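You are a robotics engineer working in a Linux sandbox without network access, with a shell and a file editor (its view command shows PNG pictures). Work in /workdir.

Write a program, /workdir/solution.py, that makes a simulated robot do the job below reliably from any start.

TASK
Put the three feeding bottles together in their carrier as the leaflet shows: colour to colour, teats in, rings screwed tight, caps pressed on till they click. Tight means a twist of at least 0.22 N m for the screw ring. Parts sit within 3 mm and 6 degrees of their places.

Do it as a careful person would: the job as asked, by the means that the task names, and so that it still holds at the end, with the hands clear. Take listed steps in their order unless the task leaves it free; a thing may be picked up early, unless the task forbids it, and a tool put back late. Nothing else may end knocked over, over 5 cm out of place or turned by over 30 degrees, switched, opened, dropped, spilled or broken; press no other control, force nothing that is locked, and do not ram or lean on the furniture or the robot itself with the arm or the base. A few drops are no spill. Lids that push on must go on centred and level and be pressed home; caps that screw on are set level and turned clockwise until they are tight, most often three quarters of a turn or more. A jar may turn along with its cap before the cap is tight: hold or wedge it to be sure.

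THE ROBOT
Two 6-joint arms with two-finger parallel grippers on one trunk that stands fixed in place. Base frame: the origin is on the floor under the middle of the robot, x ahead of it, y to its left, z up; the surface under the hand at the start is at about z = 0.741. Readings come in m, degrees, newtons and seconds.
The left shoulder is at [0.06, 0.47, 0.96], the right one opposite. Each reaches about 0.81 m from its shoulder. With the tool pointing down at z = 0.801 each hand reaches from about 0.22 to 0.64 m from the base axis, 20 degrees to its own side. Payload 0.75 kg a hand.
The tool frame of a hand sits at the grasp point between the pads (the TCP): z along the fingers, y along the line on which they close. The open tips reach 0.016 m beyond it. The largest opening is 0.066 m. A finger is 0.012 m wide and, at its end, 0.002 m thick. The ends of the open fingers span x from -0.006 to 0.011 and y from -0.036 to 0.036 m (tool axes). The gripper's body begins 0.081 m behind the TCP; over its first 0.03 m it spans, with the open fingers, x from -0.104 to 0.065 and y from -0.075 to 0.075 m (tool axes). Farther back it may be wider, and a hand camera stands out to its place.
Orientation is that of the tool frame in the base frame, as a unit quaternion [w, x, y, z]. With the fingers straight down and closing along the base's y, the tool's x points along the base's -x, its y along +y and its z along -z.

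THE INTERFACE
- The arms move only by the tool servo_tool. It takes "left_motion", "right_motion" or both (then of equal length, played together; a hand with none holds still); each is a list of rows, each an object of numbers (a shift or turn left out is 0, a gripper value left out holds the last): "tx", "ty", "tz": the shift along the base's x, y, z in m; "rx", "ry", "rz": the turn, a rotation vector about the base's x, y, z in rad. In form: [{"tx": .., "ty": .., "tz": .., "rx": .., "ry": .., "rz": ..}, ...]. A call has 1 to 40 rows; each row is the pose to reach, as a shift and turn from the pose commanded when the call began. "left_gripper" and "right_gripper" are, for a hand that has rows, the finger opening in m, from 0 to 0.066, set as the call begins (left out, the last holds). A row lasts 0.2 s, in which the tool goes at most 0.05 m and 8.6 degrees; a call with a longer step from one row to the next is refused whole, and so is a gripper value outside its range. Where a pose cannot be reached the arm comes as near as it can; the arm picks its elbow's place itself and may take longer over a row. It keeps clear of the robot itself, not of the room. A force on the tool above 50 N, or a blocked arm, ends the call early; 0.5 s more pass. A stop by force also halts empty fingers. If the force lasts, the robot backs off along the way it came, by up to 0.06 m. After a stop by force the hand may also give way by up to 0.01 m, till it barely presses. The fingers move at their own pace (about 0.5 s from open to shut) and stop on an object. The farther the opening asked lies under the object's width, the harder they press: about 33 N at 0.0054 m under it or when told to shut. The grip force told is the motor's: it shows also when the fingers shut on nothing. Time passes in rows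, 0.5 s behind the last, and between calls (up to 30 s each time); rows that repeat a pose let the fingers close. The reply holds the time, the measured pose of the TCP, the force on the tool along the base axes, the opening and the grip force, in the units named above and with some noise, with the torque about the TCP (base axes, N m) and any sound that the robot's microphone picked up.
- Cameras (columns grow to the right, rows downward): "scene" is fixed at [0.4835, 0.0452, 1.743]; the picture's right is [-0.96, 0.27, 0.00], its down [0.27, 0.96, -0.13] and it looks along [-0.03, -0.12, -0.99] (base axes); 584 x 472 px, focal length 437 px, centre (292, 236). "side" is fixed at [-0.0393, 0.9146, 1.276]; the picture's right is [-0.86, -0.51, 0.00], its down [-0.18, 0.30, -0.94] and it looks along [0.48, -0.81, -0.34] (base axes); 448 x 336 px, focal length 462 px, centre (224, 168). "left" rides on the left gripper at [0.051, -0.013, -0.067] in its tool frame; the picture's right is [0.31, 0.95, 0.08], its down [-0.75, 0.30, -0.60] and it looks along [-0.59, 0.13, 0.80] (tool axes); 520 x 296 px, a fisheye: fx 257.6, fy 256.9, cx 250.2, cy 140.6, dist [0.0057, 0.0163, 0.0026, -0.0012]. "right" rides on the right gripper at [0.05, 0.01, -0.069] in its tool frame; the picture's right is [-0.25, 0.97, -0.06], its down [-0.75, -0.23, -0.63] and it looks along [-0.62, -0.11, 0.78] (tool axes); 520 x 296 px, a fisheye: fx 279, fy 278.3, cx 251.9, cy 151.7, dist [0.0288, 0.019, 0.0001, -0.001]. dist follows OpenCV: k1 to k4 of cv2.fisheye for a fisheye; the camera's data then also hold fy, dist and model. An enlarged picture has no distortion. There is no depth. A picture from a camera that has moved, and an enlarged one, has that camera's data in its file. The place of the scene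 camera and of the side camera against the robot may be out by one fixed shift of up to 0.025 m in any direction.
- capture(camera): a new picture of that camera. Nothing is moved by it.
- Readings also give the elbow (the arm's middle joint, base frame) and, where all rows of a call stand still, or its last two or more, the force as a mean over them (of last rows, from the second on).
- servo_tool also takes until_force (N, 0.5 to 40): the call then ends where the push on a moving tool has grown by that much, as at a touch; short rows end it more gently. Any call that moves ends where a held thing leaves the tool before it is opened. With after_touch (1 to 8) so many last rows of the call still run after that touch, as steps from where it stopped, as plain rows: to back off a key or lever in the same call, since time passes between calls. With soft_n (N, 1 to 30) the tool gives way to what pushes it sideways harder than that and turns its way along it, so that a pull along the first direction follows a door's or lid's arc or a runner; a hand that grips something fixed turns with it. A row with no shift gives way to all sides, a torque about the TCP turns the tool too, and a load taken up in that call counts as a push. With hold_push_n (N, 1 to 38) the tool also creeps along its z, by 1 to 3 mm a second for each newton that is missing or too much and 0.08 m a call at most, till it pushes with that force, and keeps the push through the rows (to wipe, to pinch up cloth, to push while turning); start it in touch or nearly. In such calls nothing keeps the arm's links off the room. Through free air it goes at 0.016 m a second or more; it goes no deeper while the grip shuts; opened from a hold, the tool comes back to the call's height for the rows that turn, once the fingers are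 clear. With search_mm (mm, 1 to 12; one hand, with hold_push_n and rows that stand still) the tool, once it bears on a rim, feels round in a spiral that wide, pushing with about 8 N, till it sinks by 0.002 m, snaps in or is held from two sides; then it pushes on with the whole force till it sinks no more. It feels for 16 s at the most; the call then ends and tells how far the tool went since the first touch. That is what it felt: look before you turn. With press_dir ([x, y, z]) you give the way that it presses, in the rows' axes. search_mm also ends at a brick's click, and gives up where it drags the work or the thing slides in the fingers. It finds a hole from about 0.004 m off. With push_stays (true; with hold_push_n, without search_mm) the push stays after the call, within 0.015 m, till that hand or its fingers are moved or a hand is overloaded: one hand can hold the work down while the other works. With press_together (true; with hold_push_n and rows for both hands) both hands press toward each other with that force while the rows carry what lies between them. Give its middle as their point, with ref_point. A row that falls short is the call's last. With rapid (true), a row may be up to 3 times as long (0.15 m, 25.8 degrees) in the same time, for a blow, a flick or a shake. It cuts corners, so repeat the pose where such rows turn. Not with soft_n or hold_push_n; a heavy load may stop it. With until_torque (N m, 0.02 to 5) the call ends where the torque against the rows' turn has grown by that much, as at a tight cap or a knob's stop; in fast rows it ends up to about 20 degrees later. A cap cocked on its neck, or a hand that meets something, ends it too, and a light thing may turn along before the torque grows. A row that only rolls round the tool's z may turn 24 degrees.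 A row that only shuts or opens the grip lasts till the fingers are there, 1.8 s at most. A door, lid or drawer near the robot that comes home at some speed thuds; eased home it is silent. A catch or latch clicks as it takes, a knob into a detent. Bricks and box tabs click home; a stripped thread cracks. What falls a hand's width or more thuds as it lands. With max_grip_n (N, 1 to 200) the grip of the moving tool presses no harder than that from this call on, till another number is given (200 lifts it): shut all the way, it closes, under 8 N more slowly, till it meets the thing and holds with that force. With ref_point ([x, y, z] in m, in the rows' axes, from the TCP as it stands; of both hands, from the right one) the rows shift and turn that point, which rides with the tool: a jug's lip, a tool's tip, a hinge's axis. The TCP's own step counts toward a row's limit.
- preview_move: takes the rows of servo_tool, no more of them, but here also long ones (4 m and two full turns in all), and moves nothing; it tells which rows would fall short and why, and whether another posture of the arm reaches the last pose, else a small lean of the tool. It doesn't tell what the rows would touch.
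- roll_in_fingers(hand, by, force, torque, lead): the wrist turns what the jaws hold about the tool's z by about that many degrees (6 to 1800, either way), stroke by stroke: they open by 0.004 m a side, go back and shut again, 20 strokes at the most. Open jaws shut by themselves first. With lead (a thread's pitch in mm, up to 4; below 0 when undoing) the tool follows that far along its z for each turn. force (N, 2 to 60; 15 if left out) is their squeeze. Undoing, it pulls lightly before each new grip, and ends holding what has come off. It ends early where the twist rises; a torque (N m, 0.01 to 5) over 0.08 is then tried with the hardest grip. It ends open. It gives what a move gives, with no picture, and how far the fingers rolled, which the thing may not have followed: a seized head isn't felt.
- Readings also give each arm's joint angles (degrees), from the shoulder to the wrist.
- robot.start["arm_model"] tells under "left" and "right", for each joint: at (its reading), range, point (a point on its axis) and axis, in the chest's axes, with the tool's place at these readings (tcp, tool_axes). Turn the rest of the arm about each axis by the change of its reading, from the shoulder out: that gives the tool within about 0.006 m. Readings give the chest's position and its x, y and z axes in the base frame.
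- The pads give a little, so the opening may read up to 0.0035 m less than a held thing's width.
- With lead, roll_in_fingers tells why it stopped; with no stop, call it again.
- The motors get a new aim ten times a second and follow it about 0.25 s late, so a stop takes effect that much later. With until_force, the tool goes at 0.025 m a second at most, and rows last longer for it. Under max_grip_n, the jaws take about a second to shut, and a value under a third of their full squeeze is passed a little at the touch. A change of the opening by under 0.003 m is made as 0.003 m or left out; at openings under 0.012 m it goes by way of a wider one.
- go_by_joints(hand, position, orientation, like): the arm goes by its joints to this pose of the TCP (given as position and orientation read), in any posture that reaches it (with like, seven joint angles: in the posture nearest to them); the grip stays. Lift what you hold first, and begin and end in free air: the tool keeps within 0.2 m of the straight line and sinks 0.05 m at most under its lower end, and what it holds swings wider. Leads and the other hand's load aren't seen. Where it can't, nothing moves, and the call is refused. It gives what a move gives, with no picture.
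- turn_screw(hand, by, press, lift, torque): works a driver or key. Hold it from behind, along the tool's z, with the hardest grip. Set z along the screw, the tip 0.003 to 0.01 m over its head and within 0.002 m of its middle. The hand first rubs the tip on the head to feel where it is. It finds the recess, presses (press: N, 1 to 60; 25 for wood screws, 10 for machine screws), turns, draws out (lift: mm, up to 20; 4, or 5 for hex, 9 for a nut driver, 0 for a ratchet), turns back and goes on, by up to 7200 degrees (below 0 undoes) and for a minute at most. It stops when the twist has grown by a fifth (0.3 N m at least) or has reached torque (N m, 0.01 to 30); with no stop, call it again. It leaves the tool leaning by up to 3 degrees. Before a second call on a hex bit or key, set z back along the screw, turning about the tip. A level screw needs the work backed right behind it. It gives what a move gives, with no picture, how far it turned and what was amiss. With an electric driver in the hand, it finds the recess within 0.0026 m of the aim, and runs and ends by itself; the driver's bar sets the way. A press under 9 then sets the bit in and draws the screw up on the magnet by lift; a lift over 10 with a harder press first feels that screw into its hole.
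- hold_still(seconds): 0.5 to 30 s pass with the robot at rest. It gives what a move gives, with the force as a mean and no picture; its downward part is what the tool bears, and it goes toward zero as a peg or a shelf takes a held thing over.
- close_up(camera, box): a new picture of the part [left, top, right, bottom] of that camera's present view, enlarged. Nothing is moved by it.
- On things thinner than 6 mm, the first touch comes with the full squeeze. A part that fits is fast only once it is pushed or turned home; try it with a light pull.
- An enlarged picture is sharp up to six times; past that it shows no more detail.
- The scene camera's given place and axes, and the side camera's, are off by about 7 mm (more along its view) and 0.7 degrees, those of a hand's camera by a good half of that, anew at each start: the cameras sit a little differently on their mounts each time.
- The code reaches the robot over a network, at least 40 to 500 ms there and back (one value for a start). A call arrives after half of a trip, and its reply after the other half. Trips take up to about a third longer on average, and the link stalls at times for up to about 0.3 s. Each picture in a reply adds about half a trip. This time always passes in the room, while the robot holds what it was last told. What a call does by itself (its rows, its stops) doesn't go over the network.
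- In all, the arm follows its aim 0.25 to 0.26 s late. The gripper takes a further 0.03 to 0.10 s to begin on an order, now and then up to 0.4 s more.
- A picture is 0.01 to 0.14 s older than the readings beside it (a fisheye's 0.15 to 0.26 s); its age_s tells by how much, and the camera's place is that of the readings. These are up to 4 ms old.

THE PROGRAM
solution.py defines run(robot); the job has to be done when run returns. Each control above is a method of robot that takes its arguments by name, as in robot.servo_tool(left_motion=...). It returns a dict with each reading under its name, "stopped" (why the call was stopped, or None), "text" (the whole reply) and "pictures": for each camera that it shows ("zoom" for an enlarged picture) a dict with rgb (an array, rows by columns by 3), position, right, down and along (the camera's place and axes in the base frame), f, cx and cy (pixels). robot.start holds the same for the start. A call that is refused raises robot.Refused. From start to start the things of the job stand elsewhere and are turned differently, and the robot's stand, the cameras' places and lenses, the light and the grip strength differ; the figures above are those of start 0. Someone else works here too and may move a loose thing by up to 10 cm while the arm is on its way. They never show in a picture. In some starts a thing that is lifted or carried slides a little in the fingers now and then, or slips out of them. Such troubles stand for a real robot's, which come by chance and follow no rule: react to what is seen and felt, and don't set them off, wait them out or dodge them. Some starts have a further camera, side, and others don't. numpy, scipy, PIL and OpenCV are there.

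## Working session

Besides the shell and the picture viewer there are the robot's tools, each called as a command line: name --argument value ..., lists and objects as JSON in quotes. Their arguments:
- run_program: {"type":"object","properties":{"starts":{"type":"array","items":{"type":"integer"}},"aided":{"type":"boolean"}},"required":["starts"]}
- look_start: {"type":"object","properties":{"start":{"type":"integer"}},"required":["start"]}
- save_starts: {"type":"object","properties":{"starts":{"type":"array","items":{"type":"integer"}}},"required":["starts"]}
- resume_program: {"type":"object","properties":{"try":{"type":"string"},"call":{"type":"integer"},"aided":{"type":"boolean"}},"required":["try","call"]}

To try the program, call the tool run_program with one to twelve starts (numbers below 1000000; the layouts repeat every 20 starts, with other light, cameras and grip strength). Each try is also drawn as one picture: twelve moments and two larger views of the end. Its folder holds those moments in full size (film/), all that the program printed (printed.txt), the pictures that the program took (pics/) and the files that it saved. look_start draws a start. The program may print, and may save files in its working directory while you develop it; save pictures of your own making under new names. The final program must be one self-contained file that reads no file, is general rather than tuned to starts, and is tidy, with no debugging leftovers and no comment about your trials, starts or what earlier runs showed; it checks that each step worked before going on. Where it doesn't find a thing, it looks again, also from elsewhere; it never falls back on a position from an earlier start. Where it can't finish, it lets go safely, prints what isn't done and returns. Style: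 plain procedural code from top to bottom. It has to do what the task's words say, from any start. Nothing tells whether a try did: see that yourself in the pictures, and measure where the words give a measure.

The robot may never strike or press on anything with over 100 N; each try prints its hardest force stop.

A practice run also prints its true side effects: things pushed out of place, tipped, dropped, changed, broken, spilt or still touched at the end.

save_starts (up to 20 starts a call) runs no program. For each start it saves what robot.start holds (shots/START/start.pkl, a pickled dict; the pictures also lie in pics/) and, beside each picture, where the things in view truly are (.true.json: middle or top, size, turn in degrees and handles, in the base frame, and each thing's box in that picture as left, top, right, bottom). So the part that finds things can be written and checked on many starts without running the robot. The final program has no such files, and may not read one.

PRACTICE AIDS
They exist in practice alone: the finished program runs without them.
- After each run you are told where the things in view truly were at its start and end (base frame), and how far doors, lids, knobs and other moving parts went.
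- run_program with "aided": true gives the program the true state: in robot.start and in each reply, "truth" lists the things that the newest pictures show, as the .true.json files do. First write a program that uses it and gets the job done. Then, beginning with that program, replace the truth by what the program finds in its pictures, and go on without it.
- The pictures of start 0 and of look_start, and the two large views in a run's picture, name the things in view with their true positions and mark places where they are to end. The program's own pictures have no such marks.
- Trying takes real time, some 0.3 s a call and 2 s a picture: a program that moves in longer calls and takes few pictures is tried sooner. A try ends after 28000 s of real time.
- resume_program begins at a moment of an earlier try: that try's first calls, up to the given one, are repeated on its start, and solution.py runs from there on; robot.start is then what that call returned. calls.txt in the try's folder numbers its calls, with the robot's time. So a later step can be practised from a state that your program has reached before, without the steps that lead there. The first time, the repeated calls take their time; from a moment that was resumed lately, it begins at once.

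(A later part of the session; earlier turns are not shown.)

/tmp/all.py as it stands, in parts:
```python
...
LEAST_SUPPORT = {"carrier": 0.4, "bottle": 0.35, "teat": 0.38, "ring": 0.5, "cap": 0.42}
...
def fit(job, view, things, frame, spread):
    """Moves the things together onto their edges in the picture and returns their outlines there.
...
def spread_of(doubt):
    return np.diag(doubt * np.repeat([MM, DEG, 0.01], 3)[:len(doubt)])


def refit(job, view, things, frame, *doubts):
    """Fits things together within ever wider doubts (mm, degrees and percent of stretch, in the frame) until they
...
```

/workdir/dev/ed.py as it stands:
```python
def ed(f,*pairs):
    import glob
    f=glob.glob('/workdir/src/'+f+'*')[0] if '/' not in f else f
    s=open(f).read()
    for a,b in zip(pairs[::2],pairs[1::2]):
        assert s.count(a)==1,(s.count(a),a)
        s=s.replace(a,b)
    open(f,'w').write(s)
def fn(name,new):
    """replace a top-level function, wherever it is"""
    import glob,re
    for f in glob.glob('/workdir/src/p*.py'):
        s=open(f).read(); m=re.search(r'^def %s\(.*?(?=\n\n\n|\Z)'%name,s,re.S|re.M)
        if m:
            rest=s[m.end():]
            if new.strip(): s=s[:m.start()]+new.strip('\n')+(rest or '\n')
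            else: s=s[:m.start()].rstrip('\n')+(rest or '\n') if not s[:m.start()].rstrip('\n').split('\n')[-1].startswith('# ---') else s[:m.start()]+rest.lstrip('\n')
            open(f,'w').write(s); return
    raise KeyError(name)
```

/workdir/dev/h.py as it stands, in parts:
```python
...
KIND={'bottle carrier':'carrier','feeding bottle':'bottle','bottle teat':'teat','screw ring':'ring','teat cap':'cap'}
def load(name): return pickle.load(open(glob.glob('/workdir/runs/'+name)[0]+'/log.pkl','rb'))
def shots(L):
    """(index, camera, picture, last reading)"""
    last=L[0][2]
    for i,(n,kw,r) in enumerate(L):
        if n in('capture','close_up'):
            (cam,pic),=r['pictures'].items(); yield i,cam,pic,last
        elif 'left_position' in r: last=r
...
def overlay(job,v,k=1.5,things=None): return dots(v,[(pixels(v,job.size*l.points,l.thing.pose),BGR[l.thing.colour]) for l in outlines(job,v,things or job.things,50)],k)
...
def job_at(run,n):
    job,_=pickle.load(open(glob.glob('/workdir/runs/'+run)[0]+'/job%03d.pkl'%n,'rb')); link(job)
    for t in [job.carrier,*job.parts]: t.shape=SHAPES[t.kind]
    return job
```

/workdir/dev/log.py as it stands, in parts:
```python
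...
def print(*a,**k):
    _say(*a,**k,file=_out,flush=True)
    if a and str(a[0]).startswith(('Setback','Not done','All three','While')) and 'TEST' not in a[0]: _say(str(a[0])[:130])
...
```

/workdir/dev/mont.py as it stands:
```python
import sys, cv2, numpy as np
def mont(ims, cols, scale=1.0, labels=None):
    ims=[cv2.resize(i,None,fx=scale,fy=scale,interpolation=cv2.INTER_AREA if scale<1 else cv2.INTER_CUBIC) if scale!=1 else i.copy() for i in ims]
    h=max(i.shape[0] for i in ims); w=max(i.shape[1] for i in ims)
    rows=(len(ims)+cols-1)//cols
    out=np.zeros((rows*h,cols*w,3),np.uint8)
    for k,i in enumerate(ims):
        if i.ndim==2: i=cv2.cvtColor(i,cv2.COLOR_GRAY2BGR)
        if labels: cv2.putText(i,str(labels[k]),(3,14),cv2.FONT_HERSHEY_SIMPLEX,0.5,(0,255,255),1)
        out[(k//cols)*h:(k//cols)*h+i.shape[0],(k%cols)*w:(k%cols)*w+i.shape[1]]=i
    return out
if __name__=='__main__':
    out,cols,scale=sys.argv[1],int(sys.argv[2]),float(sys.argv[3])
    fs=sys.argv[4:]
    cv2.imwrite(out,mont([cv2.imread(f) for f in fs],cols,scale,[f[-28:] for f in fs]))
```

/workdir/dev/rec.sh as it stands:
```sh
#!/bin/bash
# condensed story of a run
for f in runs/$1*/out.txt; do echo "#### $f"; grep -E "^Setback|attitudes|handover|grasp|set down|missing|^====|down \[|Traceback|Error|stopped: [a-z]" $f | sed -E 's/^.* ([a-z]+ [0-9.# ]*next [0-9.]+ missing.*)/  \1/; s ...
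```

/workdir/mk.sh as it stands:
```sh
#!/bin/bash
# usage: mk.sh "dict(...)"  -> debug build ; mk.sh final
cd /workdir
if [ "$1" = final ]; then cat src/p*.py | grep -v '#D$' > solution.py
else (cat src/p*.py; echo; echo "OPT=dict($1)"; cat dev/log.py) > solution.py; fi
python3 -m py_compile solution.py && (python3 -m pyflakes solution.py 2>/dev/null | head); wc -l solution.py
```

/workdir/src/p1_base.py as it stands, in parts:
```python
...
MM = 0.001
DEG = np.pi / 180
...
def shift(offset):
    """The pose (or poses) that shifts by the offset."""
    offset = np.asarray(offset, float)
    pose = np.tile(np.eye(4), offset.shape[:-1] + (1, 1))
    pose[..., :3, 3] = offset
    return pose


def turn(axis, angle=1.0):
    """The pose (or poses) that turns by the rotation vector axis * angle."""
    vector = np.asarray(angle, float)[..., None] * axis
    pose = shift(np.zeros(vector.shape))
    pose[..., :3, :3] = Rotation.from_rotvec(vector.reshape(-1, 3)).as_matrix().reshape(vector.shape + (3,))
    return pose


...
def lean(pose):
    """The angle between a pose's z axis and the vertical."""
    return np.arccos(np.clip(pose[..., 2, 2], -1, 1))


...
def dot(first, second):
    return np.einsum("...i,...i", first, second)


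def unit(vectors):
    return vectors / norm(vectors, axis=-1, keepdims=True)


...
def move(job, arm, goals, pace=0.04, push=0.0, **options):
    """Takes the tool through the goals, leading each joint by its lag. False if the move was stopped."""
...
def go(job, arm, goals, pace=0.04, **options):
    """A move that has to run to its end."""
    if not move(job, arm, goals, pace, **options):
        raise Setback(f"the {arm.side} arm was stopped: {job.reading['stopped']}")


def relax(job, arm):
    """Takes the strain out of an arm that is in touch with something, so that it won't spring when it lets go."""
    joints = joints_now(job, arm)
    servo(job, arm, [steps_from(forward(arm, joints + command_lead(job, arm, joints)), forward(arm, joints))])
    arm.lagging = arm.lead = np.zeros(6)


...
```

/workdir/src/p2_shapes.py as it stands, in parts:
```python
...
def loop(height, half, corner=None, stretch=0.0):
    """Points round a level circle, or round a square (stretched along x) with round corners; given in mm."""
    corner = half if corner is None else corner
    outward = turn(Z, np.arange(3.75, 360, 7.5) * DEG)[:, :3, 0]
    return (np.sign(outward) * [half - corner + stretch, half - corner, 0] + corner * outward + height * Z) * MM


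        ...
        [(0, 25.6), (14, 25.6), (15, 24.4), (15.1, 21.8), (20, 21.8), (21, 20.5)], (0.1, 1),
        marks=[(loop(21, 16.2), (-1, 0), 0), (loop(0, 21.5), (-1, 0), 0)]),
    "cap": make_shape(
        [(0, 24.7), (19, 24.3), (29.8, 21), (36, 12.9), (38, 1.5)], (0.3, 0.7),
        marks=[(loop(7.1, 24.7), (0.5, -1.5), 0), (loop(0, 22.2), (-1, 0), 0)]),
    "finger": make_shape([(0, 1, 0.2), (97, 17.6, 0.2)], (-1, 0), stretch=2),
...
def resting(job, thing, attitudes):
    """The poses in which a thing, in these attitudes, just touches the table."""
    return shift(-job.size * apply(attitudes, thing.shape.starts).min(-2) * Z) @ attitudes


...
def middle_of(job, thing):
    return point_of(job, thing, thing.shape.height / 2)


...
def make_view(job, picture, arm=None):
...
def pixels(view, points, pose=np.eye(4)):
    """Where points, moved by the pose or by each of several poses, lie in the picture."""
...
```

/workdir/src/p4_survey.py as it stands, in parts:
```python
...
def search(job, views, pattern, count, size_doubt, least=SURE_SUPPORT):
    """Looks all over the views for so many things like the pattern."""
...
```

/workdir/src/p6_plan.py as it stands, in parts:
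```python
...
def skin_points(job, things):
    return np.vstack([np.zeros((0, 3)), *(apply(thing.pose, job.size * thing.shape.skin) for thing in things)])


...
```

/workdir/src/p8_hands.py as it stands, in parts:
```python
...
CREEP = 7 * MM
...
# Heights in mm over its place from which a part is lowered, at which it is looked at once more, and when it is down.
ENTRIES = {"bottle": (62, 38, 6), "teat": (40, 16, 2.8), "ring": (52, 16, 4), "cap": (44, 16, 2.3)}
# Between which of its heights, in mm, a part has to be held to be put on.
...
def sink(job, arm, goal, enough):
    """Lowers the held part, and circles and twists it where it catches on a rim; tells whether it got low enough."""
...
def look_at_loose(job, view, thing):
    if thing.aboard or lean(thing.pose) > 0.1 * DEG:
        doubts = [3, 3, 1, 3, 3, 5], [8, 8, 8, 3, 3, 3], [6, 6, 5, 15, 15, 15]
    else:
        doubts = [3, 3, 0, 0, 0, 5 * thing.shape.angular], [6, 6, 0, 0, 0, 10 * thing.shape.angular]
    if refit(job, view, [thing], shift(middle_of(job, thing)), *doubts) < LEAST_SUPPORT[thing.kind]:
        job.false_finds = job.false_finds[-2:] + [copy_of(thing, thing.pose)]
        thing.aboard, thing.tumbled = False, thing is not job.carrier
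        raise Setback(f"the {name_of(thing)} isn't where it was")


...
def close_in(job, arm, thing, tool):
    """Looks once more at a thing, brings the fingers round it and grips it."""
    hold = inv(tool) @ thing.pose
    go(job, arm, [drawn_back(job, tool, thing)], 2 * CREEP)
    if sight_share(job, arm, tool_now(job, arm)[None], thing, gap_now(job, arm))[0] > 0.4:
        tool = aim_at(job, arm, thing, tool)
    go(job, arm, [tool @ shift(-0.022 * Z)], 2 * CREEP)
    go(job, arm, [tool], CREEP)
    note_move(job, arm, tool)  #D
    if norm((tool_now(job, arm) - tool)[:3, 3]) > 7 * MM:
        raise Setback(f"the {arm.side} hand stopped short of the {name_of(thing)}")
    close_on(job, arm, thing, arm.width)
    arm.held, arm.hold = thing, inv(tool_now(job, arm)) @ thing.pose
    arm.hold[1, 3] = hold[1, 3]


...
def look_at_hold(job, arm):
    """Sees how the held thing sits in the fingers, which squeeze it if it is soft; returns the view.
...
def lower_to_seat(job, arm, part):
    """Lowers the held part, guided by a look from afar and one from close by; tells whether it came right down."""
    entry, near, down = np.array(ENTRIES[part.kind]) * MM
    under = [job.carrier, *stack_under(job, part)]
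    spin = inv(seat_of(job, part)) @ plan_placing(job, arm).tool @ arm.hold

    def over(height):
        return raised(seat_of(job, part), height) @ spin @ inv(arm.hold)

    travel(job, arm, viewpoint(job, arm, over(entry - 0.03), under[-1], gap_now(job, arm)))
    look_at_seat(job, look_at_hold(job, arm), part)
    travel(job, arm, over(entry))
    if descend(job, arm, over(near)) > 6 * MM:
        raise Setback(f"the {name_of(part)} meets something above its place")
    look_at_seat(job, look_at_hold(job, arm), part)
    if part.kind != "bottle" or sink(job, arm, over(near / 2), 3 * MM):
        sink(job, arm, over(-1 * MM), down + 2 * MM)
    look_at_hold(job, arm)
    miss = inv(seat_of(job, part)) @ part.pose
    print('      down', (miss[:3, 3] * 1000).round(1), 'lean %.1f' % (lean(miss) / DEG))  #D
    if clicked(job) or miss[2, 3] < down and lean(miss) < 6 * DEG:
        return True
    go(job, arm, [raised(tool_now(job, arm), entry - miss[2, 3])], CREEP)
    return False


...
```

```bash
cd /workdir && f=runs/046_start214/out.txt; grep -m1 -B3 "pink ring isn't" $f | cut -c1-120;  grep -m1 -B30 "pink teat isn't where" $f | cut -c1-125 | sed 's/  */ /g'
```

```text
   grasp right cost 0.51 tilt 16 strain 0.00 crowd 0.09 site 8 hold 16 [25. 41. 87. -4. 67. -9.]
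    #268 fit ring sup 0.02 share 1.00 d[-2.7 -5.7  0.   0.   0.  -0. ] E[-18.  -31.7  -0.2] tilt 0/0
    #268 fit ring sup 0.02 share 1.00 d[-0.9 -9.5  0.   0.   0.  -0. ] E[-16.2 -35.5  -0.2] tilt 0/0
Setback: the pink ring isn't where it was
 gap 47.1 force 33
 #321 fit held ring sup 0.84 share 0.92 d[-0.7 0.2 -0. -0.1 -0.4 -0. ] E[-0. -0.5 -0.6] tilt 0/1
 place cost 0.00 [ 49. 34. 80. 15. 58. 108.]
 place cost 0.00 [ 49. 34. 80. 15. 58. 108.]
 #323 fit held ring sup 0.76 share 0.92 d[ 0.1 0. -0.2 -0.1 -0.2 -0. ] E[ 0.2 -0. -1. ] tilt 0/1
 #323 fit teat+ sup 0.65 share 0.79 d[-0.4 0.1 -0.1 -0.1 -0. -0. ] E[-0.1 0.1 -0.8] tilt 0/0
 top 0.93 share 0.79
 (0.4 1.4 12.1|2) (-0.8 0.1 6.5|2) (-0.6 0.3 1.6|2) (-0.5 -0.0 -0.8|2)
 #329 fit held ring sup 0.81 share 0.92 d[-0. -0.2 0.1 0. 0.1 -0. ] E[ 0.3 -0. -0.5] tilt 1/0
 #329 fit carrier+ sup 0.75 share 0.28 d[0.1 0.5 0. 0. 0. 1.1] E[-0.6 -0.9 0. ] tilt 0/0 yaw 1
 (-1.2 -1.1 16.2|2) (-0.1 -0.7 12.4|2) (0.6 0.1 7.2|2) (0.5 0.7 5.9|10) (0.8 1.3 5.7|14)
 #334 fit held ring sup 0.83 share 0.96 d[ 0.1 0.1 0.3 -0.1 -1.2 0. ] E[ 0.4 0.2 -0.8] tilt 2/1
 down [ 0.4 -1.3 5. ] lean 0.5
 place cost 0.00 [ 48. 34. 80. 16. 58. 106.]
 #337 fit held ring sup 0.74 share 0.94 d[ 0. 0.1 0.1 -0.1 -0.5 0. ] E[-0.1 -0.6 -0.7] tilt 1/1
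 #337 fit carrier+ sup 0.75 share 0.21 d[ 0.1 -0.6 0. 0. 0. -0.7] E[-0.1 -0.4 0. ] tilt 0/0 yaw 0
 #337 fit teat+ sup 0.69 share 0.86 d[-0. 0.1 -0. -0. -0.1 0. ] E[ 0.2 0.9 -0.7] tilt 0/0
 top 0.92 share 0.86
 (-0.9 -0.2 10.2|3) (-0.5 0.4 6.6|2) (-0.6 0.3 1.0|2)
 #342 fit held ring sup 0.80 share 0.94 d[-0.1 -0. 0.1 -0.1 -0.3 0. ] E[ 0.5 0.3 -0.6] tilt 1/0
 #342 fit carrier+ sup 0.76 share 0.28 d[-0.2 0.4 0. 0. 0. 0.8] E[-0.4 -0.8 0. ] tilt 0/0 yaw 1
 (-1.3 0.1 18.1|2) (-1.0 0.6 13.2|2) (-0.3 0.3 8.1|2) (0.4 1.0 6.2|7) (0.4 1.8 5.3|14)
 #347 fit held ring sup 0.85 share 0.90 d[-0. -0.1 0.2 0. -0.8 -0. ] E[ 0.1 -0.1 -0.2] tilt 2/0
 down [ 1.2 -1.2 4.6] lean 0.3
 place cost 0.00 [ 48. 34. 81. 18. 57. 104.]
 #350 fit held ring sup 0.84 share 0.90 d[ 0.1 -0. -0.1 0.1 -0.1 -0. ] E[ 0.6 0.1 -0.4] tilt 1/0
 #350 fit carrier+ sup 0.39 share 0.22 d[ 0.4 -0.3 0. 0. 0. -0.2] E[-0.3 -0.3 0. ] tilt 0/0 yaw 1
 #350 fit carrier+ sup 0.39 share 0.22 d[ 0.4 -0.3 0. 0. 0. -0.2] E[-0.3 -0.2 0. ] tilt 0/0 yaw 1
 #350 fit teat+ sup 0.17 share 0.81 d[ 1.4 -0.1 0.2 0.1 0.2 0. ] E[ 40.8 -58.8 -0.6] tilt 0/0
 top 0.10 share 0.87
Setback: the pink teat isn't where it was
```

```bash
cd /workdir; (cd runs/046_start214; python3 ../../dev/mont.py ../../v/a.png 3 0.9 f337.jpg f347.jpg f350.jpg); python3 - <<'E'
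exec(open('dev/h.py').read())
import re
L=load('046_start214')
for i in (334,337,347,350):
    T=L[i-256][2].get('truth') or []
    print(i,[(KIND[x['name']],np.round(np.array(x['centre'])*1000,1).tolist(),round(x['tilt'])) for x in T if x['name'] in KIND and norm(np.array(x['centre'][:2])-[.37,-.045])<.05])
for i in range(344,350):
    r=L[i-256][2]
    if 'right_wrist_force' in r: print(i,r['right_wrist_force'],r['right_torque'][2],r.get('heard'))
for kind in('bottle','teat','ring','cap'):
    R=[]
    for f in glob.glob('runs/036*/out.txt')+glob.glob('runs/04[35]*/out.txt'):
        k=None
        for l in open(f):
            if l.startswith('===='): k=l.split()[2]
            m=re.search(r'down \[(.*)\]',l)
            if m and k==kind: R.append([float(x) for x in m[1].split()])
    R=np.array(R); print(kind,len(R),'z',np.sort(R[:,2])[[0,len(R)//2,-5,-4,-3,-2,-1]],'xy',np.percentile(norm(R[:,:2],axis=1),[50,90,100]))
E
```

```text
334 [('bottle', [370.0, -45.0, 802.0], 0), ('teat', [370.0, -46.0, 863.0], 0), ('ring', [371.0, -44.0, 861.0], 2)]
337 [('bottle', [370.0, -45.0, 802.0], 0), ('teat', [370.0, -46.0, 863.0], 0), ('ring', [386.0, -87.0, 922.0], 1)]
347 [('bottle', [371.0, -44.0, 802.0], 0), ('teat', [369.0, -46.0, 865.0], 8), ('ring', [371.0, -43.0, 860.0], 2)]
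350 [('bottle', [388.0, -89.0, 867.0], 1), ('teat', [387.0, -89.0, 928.0], 1), ('ring', [387.0, -89.0, 920.0], 1)]
344 [1.1, 1.3, 1.8] 0.04 None
345 [0.8, 0.7, 7.4] 0.04 None
346 [1.0, 0.4, 13.6] 0.07 None
348 [0.1, 1.3, -3.7] -0.05 None
349 [6.0, 6.8, -1.5] -0.04 None
bottle 33 z [-1.  -0.1  0.7  0.9  2.   2.   2.2] xy [0.71 1.22 1.9 ]
teat 39 z [-5.   0.2  1.3  1.7  5.9  6.   6.2] xy [1.75 3.18 4.92]
ring 41 z [-1.1  0.3  4.1  4.4  8.5 30.1 30.5] xy [1.42 2.14 7.38]
cap 30 z [-0.8  0.1  0.7  0.7  1.   1.1  1.2] xy [0.72 1.17 1.26]
```

View /workdir/v/a.png

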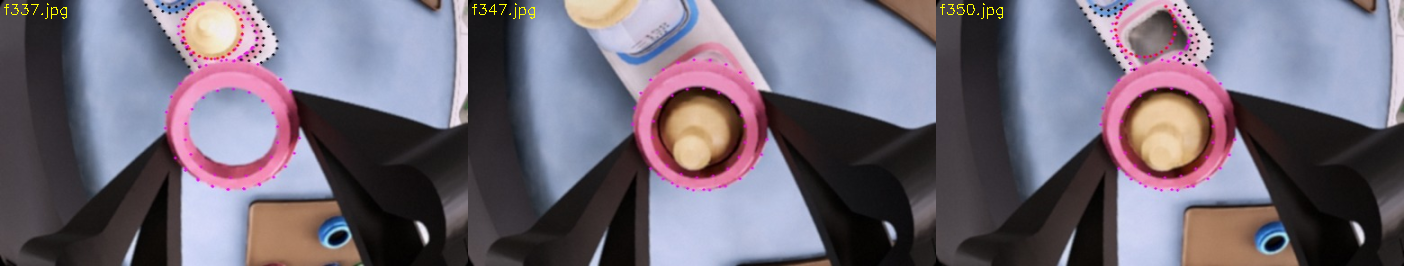

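```bash
cd /workdir && for f in runs/036*/out.txt runs/043*/out.txt; do awk -v f=$f '/^====/{k=$3} /wriggled/{print substr(f,6,12),k,$0} /down \[/&&k=="ring"{s=$0; gsub(/[][]/," ",s); split(s,a," "); if(a[4]>2) print substr(f,6,12),k,$0}' $f; done | sed 's/  */ /g'
```

```text
036_start201 ring down [-0.6 1.1 4.1] lean 1.1
036_start211 ring wriggled 30.6 -> 30.5
036_start211 ring wriggled 30.5 -> 30.0
036_start211 ring down [ 4.9 -3.5 30.5] lean 7.5
036_start211 ring wriggled 29.2 -> 29.2
036_start211 ring wriggled 29.2 -> 28.3
036_start211 ring down [ 4.3 -1.8 30.1] lean 6.5
036_start211 ring wriggled 18.5 -> 17.0
036_start211 ring wriggled 17.0 -> 6.5
036_start211 ring down [1.1 7.3 8.5] lean 31.6
036_start213 ring down [ 0.5 -1.4 4.4] lean 1.0
036_start214 ring wriggled 6.1 -> 0.4
036_start217 cap wriggled 6.8 -> 1.5
036_start219 bottle wriggled 5.4 -> -7.5
043_start219 teat wriggled 6.8 -> 6.7
043_start219 teat wriggled 6.7 -> 6.8
043_start219 teat wriggled 6.7 -> 7.7
043_start219 teat wriggled 7.7 -> 6.7
043_start219 teat wriggled 6.2 -> 6.8
043_start219 teat wriggled 6.8 -> 6.7
```

```bash
cd /workdir && python3 - <<'E'
import sys,re,glob,numpy as np; sys.path.insert(0,'dev')
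from ed import *
ed('p8','''        sink(job, arm, over(-1 * MM), down + 2 * MM)
    look_at_hold(job, arm)''','''        sink(job, arm, over(-1 * MM), down)
    relax(job, arm)
    look_at_hold(job, arm)''','"teat": (40, 16, 2.8), "ring": (52, 16, 4), "cap": (44, 16, 2.3)','"teat": (40, 16, 3), "ring": (52, 16, 3.5), "cap": (44, 16, 2.8)')
for kind in('bottle','teat','ring','cap'):
    R=[]
    for f in glob.glob('runs/036*/out.txt')+glob.glob('runs/04[235]*/out.txt'):
        k=None
        for l in open(f):
            if l.startswith('===='): k=l.split()[2]
            m=re.search(r'miss \[(.*)\] lean (.*)',l)
            if m and k==kind: R.append([float(x) for x in (m[1]+' '+m[2]).split()])
    R=np.array(R); print(kind,len(R),'z',np.sort(R[:,2])[-3:],'xy',np.sort(np.hypot(*R[:,:2].T))[-4:].round(1),'lean',np.sort(R[:,3])[-3:])
E
./mk.sh "setbacks=4,drops=dict(ring=1,cap=1),tip=35,resume='/workdir/runs/036_start214/job256.pkl',survey=True,seed=5"
```

```text
bottle 37 z [1.5 1.6 1.9] xy [1.8 2.1 2.8 3.7] lean [1.6 1.7 2.1]
teat 38 z [1.4 1.4 1.5] xy [1.6 1.6 1.9 2.2] lean [1.7 1.9 2.3]
ring 36 z [0.8 1.  1.4] xy [2.  2.2 2.2 2.2] lean [1.4 1.4 1.7]
cap 60 z [0.5 0.8 0.9] xy [2.1 4.2 5.9 6.2] lean [2.4 2.5 3.2]
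2030 solution.py
```

resume_program --try "036_start214" --call 256 --aided true

```text
start 214: the program ran to its end; ended at 877 s after 279 calls; force stops 1, the hardest at 50 N; side effects: none; picture: runs/047_start214/film.png
truly, at the start (base frame, m): bottle carrier middle [0.517, -0.069, 0.765], turned 153.0 degrees; feeding bottle middle [0.562, 0.187, 0.798], turned -118.0 degrees; bottle teat middle [0.452, 0.136, 0.772], turned 121.0 degrees; feeding bottle middle [0.474, 0.205, 0.798], turned 42.0 degrees; bottle teat middle [0.519, 0.1, 0.772], turned -20.0 degrees; feeding bottle middle [0.647, 0.157, 0.798], turned 146.0 degrees; bottle teat middle [0.615, 0.098, 0.772], turned 129.0 degrees; screw ring middle [0.443, -0.305, 0.762], turned -111.0 degrees; teat cap middle [0.439, -0.378, 0.77], turned -164.0 degrees; screw ring middle [0.522, -0.29, 0.762], turned -51.0 degrees; teat cap middle [0.535, -0.391, 0.77], turned -161.0 degrees; screw ring middle [0.593, -0.31, 0.762], turned 49.0 degrees; teat cap middle [0.598, -0.399, 0.77], turned -159.0 degrees; bottle drying tray middle [0.552, 0.149, 0.754], turned -103.0 degrees; ring drying tray middle [0.521, -0.339, 0.754], turned -91.0 degrees
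truly, at the end (base frame, m): bottle carrier middle [0.335, 0.016, 0.765], turned 122.0 degrees; feeding bottle middle [0.374, -0.048, 0.802], turned -152.0 degrees; bottle teat middle [0.375, -0.048, 0.863], turned -163.0 degrees; feeding bottle middle [0.335, 0.017, 0.802], turned 32.0 degrees; bottle teat middle [0.296, 0.08, 0.863], turned -49.0 degrees; feeding bottle middle [0.296, 0.08, 0.802], turned 32.0 degrees; bottle teat middle [0.336, 0.017, 0.863], turned 96.0 degrees; screw ring middle [0.374, -0.048, 0.85], turned 100.0 degrees; teat cap middle [0.439, -0.378, 0.77], turned -164.0 degrees; screw ring middle [0.278, -0.201, 0.758], turned 133.0 degrees; teat cap middle [0.535, -0.391, 0.77], turned -161.0 degrees; screw ring middle [0.593, -0.31, 0.762], turned 49.0 degrees; teat cap middle [0.598, -0.399, 0.77], turned -159.0 degrees; ring drying tray middle [0.521, -0.339, 0.754], turned -91.0 degrees
Setback: the blue ring isn't where it was
Setback: the right arm was stopped: stopped in row 7 (right hand): the force on the tool passed its limit at 50 N (the readings ar
Setback: the blue ring doesn't go down to its place
Setback: the blue ring isn't where it was
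Not done: blue ring, green ring, pink cap, blue cap, green cap
cpu 28 s, calls 280
```

```bash
cd /workdir && dev/rec.sh 047 80 | grep -v "^====\|^ [rc] 0" | head -70
```

```text
#### runs/047_start214/out.txt
 grasp right cost 0.51 tilt 16 strain 0.00 crowd 0.09 site 8 hold 16 
Setback: TEST DROP pink ring
 ring 0.93#0 next 0.00 missing []
 attitudes [(0.91, 1, 101), (0.91, 1, 101), (0.64, 174, 120), (0.49, 169, 94), (
 grasp right cost 0.05 tilt 9 strain 0.00 crowd 0.00 site 8 hold 8 
 down [-0.6 -0.5 -0.5] lean 1.4
 grasp right cost 0.20 tilt 16 strain 0.00 crowd 0.03 site 8 hold 16 
Setback: TEST DROP blue ring
 ring 0.71#0 next 0.00 missing []
 attitudes [(0.53, 27, -94), (0.51, 19, -114), (0.5, 19, -118), (0.37, 91, -83),
 grasp right cost 0.08 tilt 12 strain 0.00 crowd 0.00 site 8 hold 16 
Setback: the blue ring isn't where it was
 ring 0.70#1 next 0.00 missing []
 attitudes [(0.57, 20, -157), (0.55, 16, -111), (0.54, 19, -153), (0.42, 157, 31
 grasp right cost 0.47 tilt 21 strain 0.00 crowd 0.01 site 8 hold 16 
 [449] stopped: stopped in row 7 (right hand): the force on the tool passed its 
Setback: the right arm was stopped: stopped in row 7 (right hand): the force on 
 grasp right cost 1.22 tilt 12 strain 0.08 crowd 0.00 site 17 hold 29 
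 down [ 1.3 2. 12.5] lean 0.6
 down [-0.3 0.5 12.1] lean 1.2
 down [ 0. -1.3 12.3] lean 0.8
 set down at [ 280. -200. 0.] lean 0
Setback: the blue ring doesn't go down to its place
 grasp right cost 0.48 tilt 16 strain 0.00 crowd 0.00 site 8 hold 16 
Setback: the blue ring isn't where it was
```

```bash
cd /workdir && f=runs/047_start214/out.txt; grep -m1 -B9 "\[449\]" $f | cut -c1-125 | sed 's/  */ /g'; grep "==== blue ring" $f; cat > dev/sa.py <<'E'
exec(open('/workdir/dev/h.py').read())
def settle_views(run,base,n,k=3):
    L=load(run); job=job_at(run,n); V=[]
    for i,cam,pic,last in shots(L):
        if i+base>n and cam in('left','right') and len(V)<k:
            job.reading=last; V.append(make_view(job,pic,job.arms[cam=='right']))
    return job,V
def crop(job,v,part,r=60,k=2.4):
    c=(pixels(v,middle_of(job,part)[None])[0]+.5)*k
    return cv2.getRectSubPix(overlay(job,v,k,[part]),(int(2*r*k),)*2,tuple(map(float,c)))
E
python3 - <<'E'
exec(open('dev/sa.py').read())
import re
n=int(re.findall(r'==== blue ring call (\d+)',open('runs/047_start214/out.txt').read())[1])
job,V=settle_views('047_start214',256,n,4); part=job.parts[7]
cv2.imwrite('v/a.png',np.hstack([crop(job,v,part,70,2.2) for v in V]))
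E
```

```text
 r 0.97 c 0.84 c 0.84 c 0.88 ring 0.70#1 next 0.00 missing []
==== blue ring call 437 t 718
 attitudes [(0.57, 20, -157), (0.55, 16, -111), (0.54, 19, -153), (0.42, 157, 31), (0.4, 122, 28), (0.35, 115, 22)]
 grasp right cost 0.47 tilt 21 strain 0.00 crowd 0.01 site 8 hold 16 [37. 41. 88. 18. 34. 62.]
 #445 fit ring sup 0.53 share 1.00 d[-0. 1.1 0.3 1. -1.6 -0. ] E[-0.6 -1. 3.9] tilt 180/22
 #445 fit ring sup 0.66 share 1.00 d[ 2. 2.5 -12.2 0.8 -0.4 -0.3] E[ 1.4 0.4 -8.6] tilt 180/21
 #447 fit ring sup 0.52 share 1.00 d[ 0.1 -0.2 0.2 -0.4 -1.4 -2.1] E[ 1.5 0.2 -8.3] tilt 180/22
 #447 fit ring sup 0.55 share 1.00 d[-0.3 -0.3 1.4 -0.6 -1.1 -0.6] E[ 1.1 0.1 -7.2] tilt 180/22
 #447 fit ring sup 0.52 share 1.00 d[-0.1 -0.1 1.1 -1.7 -4.3 -5. ] E[ 1.4 0.3 -7.4] tilt 180/25
 [449] stopped: stopped in row 7 (right hand): the force on the tool passed its limit at 50 N (the readings are from aft
==== blue ring call 395 t 656
==== blue ring call 418 t 684
==== blue ring call 437 t 718
==== blue ring call 460 t 758
==== blue ring call 531 t 865
```

View /workdir/v/a.png

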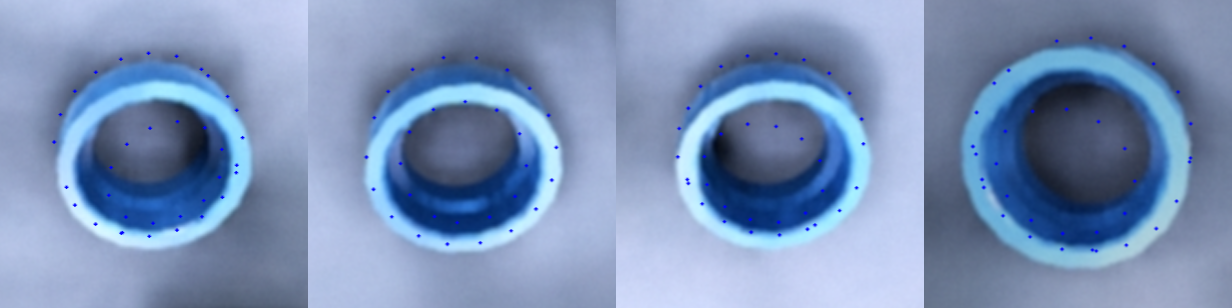

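```bash
cd /workdir && python3 - <<'E'
exec(open('dev/sa.py').read())
job,V=settle_views('047_start214',256,418,4); part=job.parts[7]; m=middle_of(job,part)
for r in(21.5,21,20.5,20,19.5):
    part.shape.marks[1]=(loop(0,r),(-1,0),0)
    part.pose=shift(m*[1,1,0])@resting(job,part,turn(Y,np.pi)[None])[0]
    out=[]
    for v in V+V:
        out.append(refit(job,v,[part],shift(middle_of(job,part)),[3,3,4,9,9,9]))
    print(r,np.round(out,2),middle_of(job,part)*1000,round(lean(part.pose)/DEG))
E
```

```text
21.5 [0.45 0.26 0.27 0.28 0.28 0.36 0.33 0.32] [ 473.29 -114.72    6.76] 162
21 [0.43 0.1  0.22 0.32 0.28 0.24 0.35 0.22] [ 472.84 -117.16   -3.12] 165
20.5 [0.29 0.29 0.39 0.26 0.36 0.34 0.37 0.23] [ 472.92 -117.3    -3.05] 165
20 [0.1  0.34 0.34 0.1  0.25 0.27 0.37 0.3 ] [ 473.11 -117.22   -2.41] 164
19.5 [0.28 0.1  0.24 0.1  0.37 0.36 0.36 0.29] [ 473.25 -117.29   -2.03] 165
```

```bash
cd /workdir && python3 - <<'E'
exec(open('dev/sa.py').read())
job,V=settle_views('047_start214',256,418,4); part=job.parts[7]; m=middle_of(job,part)
part.shape.marks[1]=(loop(0,20.5),(-1,0),0)
part.pose=shift(m*[1,1,0])@resting(job,part,turn(Y,np.pi)[None])[0]
l=fit(job,V[0],[part],shift(middle_of(job,part)),spread_of([3,3,0,0,0,0]))[0]
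S=pixels(V[0],job.size*l.points,part.pose); c=S[l.marked].mean(0)
print(l.support,'inward·to centre (marks):',dot(l.inward,unit(c-S))[l.marked].mean(),'(outline):',dot(l.inward,unit(c-S))[~l.marked].mean())
E
```

```text
0.158647054836882 inward·to centre (marks): -0.9926599393676614 (outline): 0.9964522154405185
```

```bash
cd /workdir && python3 - <<'E'
exec(open('dev/sa.py').read())
def test(job,V,part,radii):
    m=middle_of(job,part)
    for r in radii:
        part.shape.marks[1]=(loop(0,r)[::-1],(-1,0),0)
        part.pose=shift(m*[1,1,0])@resting(job,part,turn(Y,np.pi)[None])[0]
        out=[refit(job,v,[part],shift(middle_of(job,part)),[3,3,4,9,9,9]) for v in V+V]
        print(r,np.round(out,2),middle_of(job,part)*1000,round(lean(part.pose)/DEG))
job,V=settle_views('047_start214',256,418,4); test(job,V,job.parts[7],(21.5,21,20.7,20.4,20))
job,V=settle_views('043_start219',397,1236,3); test(job,V,job.parts[9],(23,22.5,22.2,21.9,21.5))
E
```

```text
21.5 [0.75 0.72 0.69 0.72 0.75 0.74 0.68 0.71] [ 473.67 -116.56    8.18] 176
21 [0.81 0.81 0.77 0.8  0.83 0.82 0.77 0.79] [ 473.78 -116.72    8.67] 179
20.7 [0.85 0.81 0.8  0.84 0.84 0.82 0.79 0.84] [ 473.82 -116.82    8.6 ] 179
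20.4 [0.87 0.84 0.82 0.86 0.85 0.84 0.83 0.86] [ 473.89 -116.78    9.1 ] 178
20 [0.87 0.82 0.83 0.86 0.87 0.82 0.81 0.86] [ 474.03 -116.78    9.57] 177
23 [0.67 0.72 0.7  0.69 0.72 0.7 ] [ 315.52 -208.02   20.25] 172
22.5 [0.7 0.8 0.8 0.8 0.8 0.8] [ 314.77 -208.12   20.45] 174
22.2 [0.74 0.84 0.83 0.71 0.83 0.83] [ 314.88 -208.52   20.72] 176
21.9 [0.83 0.84 0.84 0.71 0.84 0.84] [ 314.79 -208.67   21.13] 176
21.5 [0.68 0.82 0.82 0.81 0.81 0.82] [ 313.92 -208.44   21.74] 176
```

```bash
cd /workdir && python3 - <<'E'
import sys; sys.path.insert(0,'dev')
from ed import *
ed('p2','(loop(0, 21.5), (-1, 0), 0)','(loop(0, 20.3)[::-1], (-1, 0), 0)','(loop(0, 22.2), (-1, 0), 0)','(loop(0, 22)[::-1], (-1, 0), 0)')
ed('p8','''    if refit(job, view, [thing], shift(middle_of(job, thing)), *doubts) < LEAST_SUPPORT[thing.kind]:
''','''    support = refit(job, view, [thing], shift(middle_of(job, thing)), *doubts)
    if support < LEAST_SUPPORT[thing.kind] or skin_points(job, [thing])[:, 2].min() < -5 * MM:
''','''    go(job, arm, [tool], CREEP)
''','''    move(job, arm, [tool], CREEP, until_force=20)
''')
E
./mk.sh "setbacks=4,drops=dict(ring=1,cap=1),tip=35,resume='/workdir/runs/036_start214/job256.pkl',survey=True,seed=5"
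```

```text
2031 solution.py
```

resume_program --try "036_start214" --call 256 --aided true

```text
start 214: the program ran to its end; ended at 1616 s after 697 calls; force stops 0; side effects: none; picture: runs/048_start214/film.png
truly, at the start (base frame, m): bottle carrier middle [0.517, -0.069, 0.765], turned 153.0 degrees; feeding bottle middle [0.562, 0.187, 0.798], turned -118.0 degrees; bottle teat middle [0.452, 0.136, 0.772], turned 121.0 degrees; feeding bottle middle [0.474, 0.205, 0.798], turned 42.0 degrees; bottle teat middle [0.519, 0.1, 0.772], turned -20.0 degrees; feeding bottle middle [0.647, 0.157, 0.798], turned 146.0 degrees; bottle teat middle [0.615, 0.098, 0.772], turned 129.0 degrees; screw ring middle [0.443, -0.305, 0.762], turned -111.0 degrees; teat cap middle [0.439, -0.378, 0.77], turned -164.0 degrees; screw ring middle [0.522, -0.29, 0.762], turned -51.0 degrees; teat cap middle [0.535, -0.391, 0.77], turned -161.0 degrees; screw ring middle [0.593, -0.31, 0.762], turned 49.0 degrees; teat cap middle [0.598, -0.399, 0.77], turned -159.0 degrees; bottle drying tray middle [0.552, 0.149, 0.754], turned -103.0 degrees; ring drying tray middle [0.521, -0.339, 0.754], turned -91.0 degrees
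truly, at the end (base frame, m): bottle carrier middle [0.316, 0.051, 0.765], turned 122.0 degrees; feeding bottle middle [0.356, -0.013, 0.802], turned -148.0 degrees; bottle teat middle [0.357, -0.014, 0.863], turned -163.0 degrees; feeding bottle middle [0.316, 0.05, 0.802], turned 32.0 degrees; bottle teat middle [0.276, 0.113, 0.863], turned -37.0 degrees; feeding bottle middle [0.276, 0.114, 0.802], turned 32.0 degrees; bottle teat middle [0.317, 0.05, 0.863], turned 98.0 degrees; screw ring middle [0.356, -0.013, 0.85], turned 0.0 degrees; teat cap middle [0.356, -0.013, 0.873], turned -24.0 degrees; screw ring middle [0.316, 0.05, 0.85], turned 176.0 degrees; teat cap middle [0.316, 0.05, 0.873], turned -117.0 degrees; screw ring middle [0.276, 0.114, 0.85], turned 176.0 degrees; teat cap middle [0.208, -0.132, 0.766], turned -57.0 degrees; ring drying tray middle [0.521, -0.339, 0.754], turned -91.0 degrees
Setback: the blue cap hasn't clicked home
Setback: the green cap doesn't sit in the fingers as it should
Setback: the green cap doesn't sit in the fingers as it should
Setback: the green cap doesn't sit in the fingers as it should
Setback: the green cap doesn't sit in the fingers as it should
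Not done: green cap
cpu 77 s, calls 698
```

```bash
cd /workdir && dev/rec.sh 048 80 | grep -v "^====\|^ [rc] 0" | head -70
```

```text
#### runs/048_start214/out.txt
 grasp right cost 0.51 tilt 16 strain 0.00 crowd 0.09 site 8 hold 16 
Setback: TEST DROP pink ring
 ring 0.95#0 next 0.00 missing []
 attitudes [(0.91, 1, 90), (0.91, 1, 89), (0.77, 1, 98), (0.66, 1, 68), (0.62, 1
 grasp right cost 0.06 tilt 8 strain 0.00 crowd 0.00 site 8 hold 8 
 down [-0.4 -0.1 -0.9] lean 1.1
 grasp right cost 0.19 tilt 16 strain 0.00 crowd 0.03 site 8 hold 16 
Setback: TEST DROP blue ring
 ring 0.68#3 next 0.47 missing []
 attitudes [(0.67, 90, -150), (0.67, 90, -150), (0.66, 90, -150), (0.66, 90, -15
 grasp right cost 4.91 tilt 44 strain 0.00 crowd 0.30 site 8 hold 90 
 handover cost 2.47 [ 47. 19. 73. 33. 57. -60.] 
 down [ 0.2 -0.4 -1. ] lean 1.3
 grasp right cost 0.19 tilt 23 strain 0.00 crowd 0.00 site 8 hold 23 
Setback: TEST DROP green ring
 ring 0.97#0 next 0.00 missing []
 attitudes [(0.96, 1, 89), (0.96, 1, 83), (0.96, 1, 82), (0.73, 1, 67), (0.66, 1
 grasp right cost 0.22 tilt 15 strain 0.00 crowd 0.00 site 8 hold 16 
 down [-0.2 -0.6 -0.4] lean 0.4
 grasp right cost 0.04 tilt 8 strain 0.00 crowd 0.00 site 11 hold 8 
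Setback: TEST DROP pink cap
 cap 0.72#38 next 0.51 missing []
 attitudes [(0.65, 118, 138), (0.64, 118, 138), (0.64, 118, 138), (0.64, 118, 13
 grasp right cost 2.42 tilt 28 strain 0.00 crowd 0.00 site 11 hold 90 
 handover cost 2.74 [40. 22. 80. 62. 61. 79.] 
 set down at [320. 280. 0.] lean 0
 grasp left cost 0.22 tilt 23 strain 0.00 crowd 0.00 site 11 hold 23 
 down [ 0.5 0. -0.7] lean 1.6
 grasp right cost 0.42 tilt 16 strain 0.00 crowd 0.07 site 11 hold 16 
Setback: TEST DROP blue cap
 cap 0.80#0 next 0.00 missing []
 attitudes [(0.71, 179, -130), (0.7, 164, -114), (0.69, 179, -84), (0.69, 179, -
 grasp right cost 3.03 tilt 31 strain 0.00 crowd 0.02 site 11 hold 150 
 handover cost 6.47 [ 42. 28. 103. 128. 72. 31.] 
 down [-0.4 0.1 0. ] lean 1.9
Setback: the blue cap hasn't clicked home
 grasp right cost 1.19 tilt 29 strain 0.00 crowd 0.14 site 16 hold 29 
Setback: TEST DROP green cap
 cap 0.77#0 next 0.00 missing []
 attitudes [(0.75, 179, -126), (0.74, 179, -127), (0.73, 179, -126), (0.71, 165,
 grasp right cost 2.94 tilt 29 strain 0.00 crowd 0.00 site 11 hold 150 
 handover cost 6.92 [ 39. 31. 97. 120. 77. -131.] 
Setback: the green cap doesn't sit in the fingers as it should
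 missing []
 handover cost 6.91 [ 39. 31. 97. 120. 77. -131.] 
Setback: the green cap doesn't sit in the fingers as it should
 missing []
 handover cost 6.93 [ 39. 31. 97. 120. 77. -131.] 
Setback: the green cap doesn't sit in the fingers as it should
 missing []
 handover cost 6.97 [ 39. 31. 97. 120. 78. -131.] 
Setback: the green cap doesn't sit in the fingers as it should
 set down at [ 240. -160. 26.] lean 100
```

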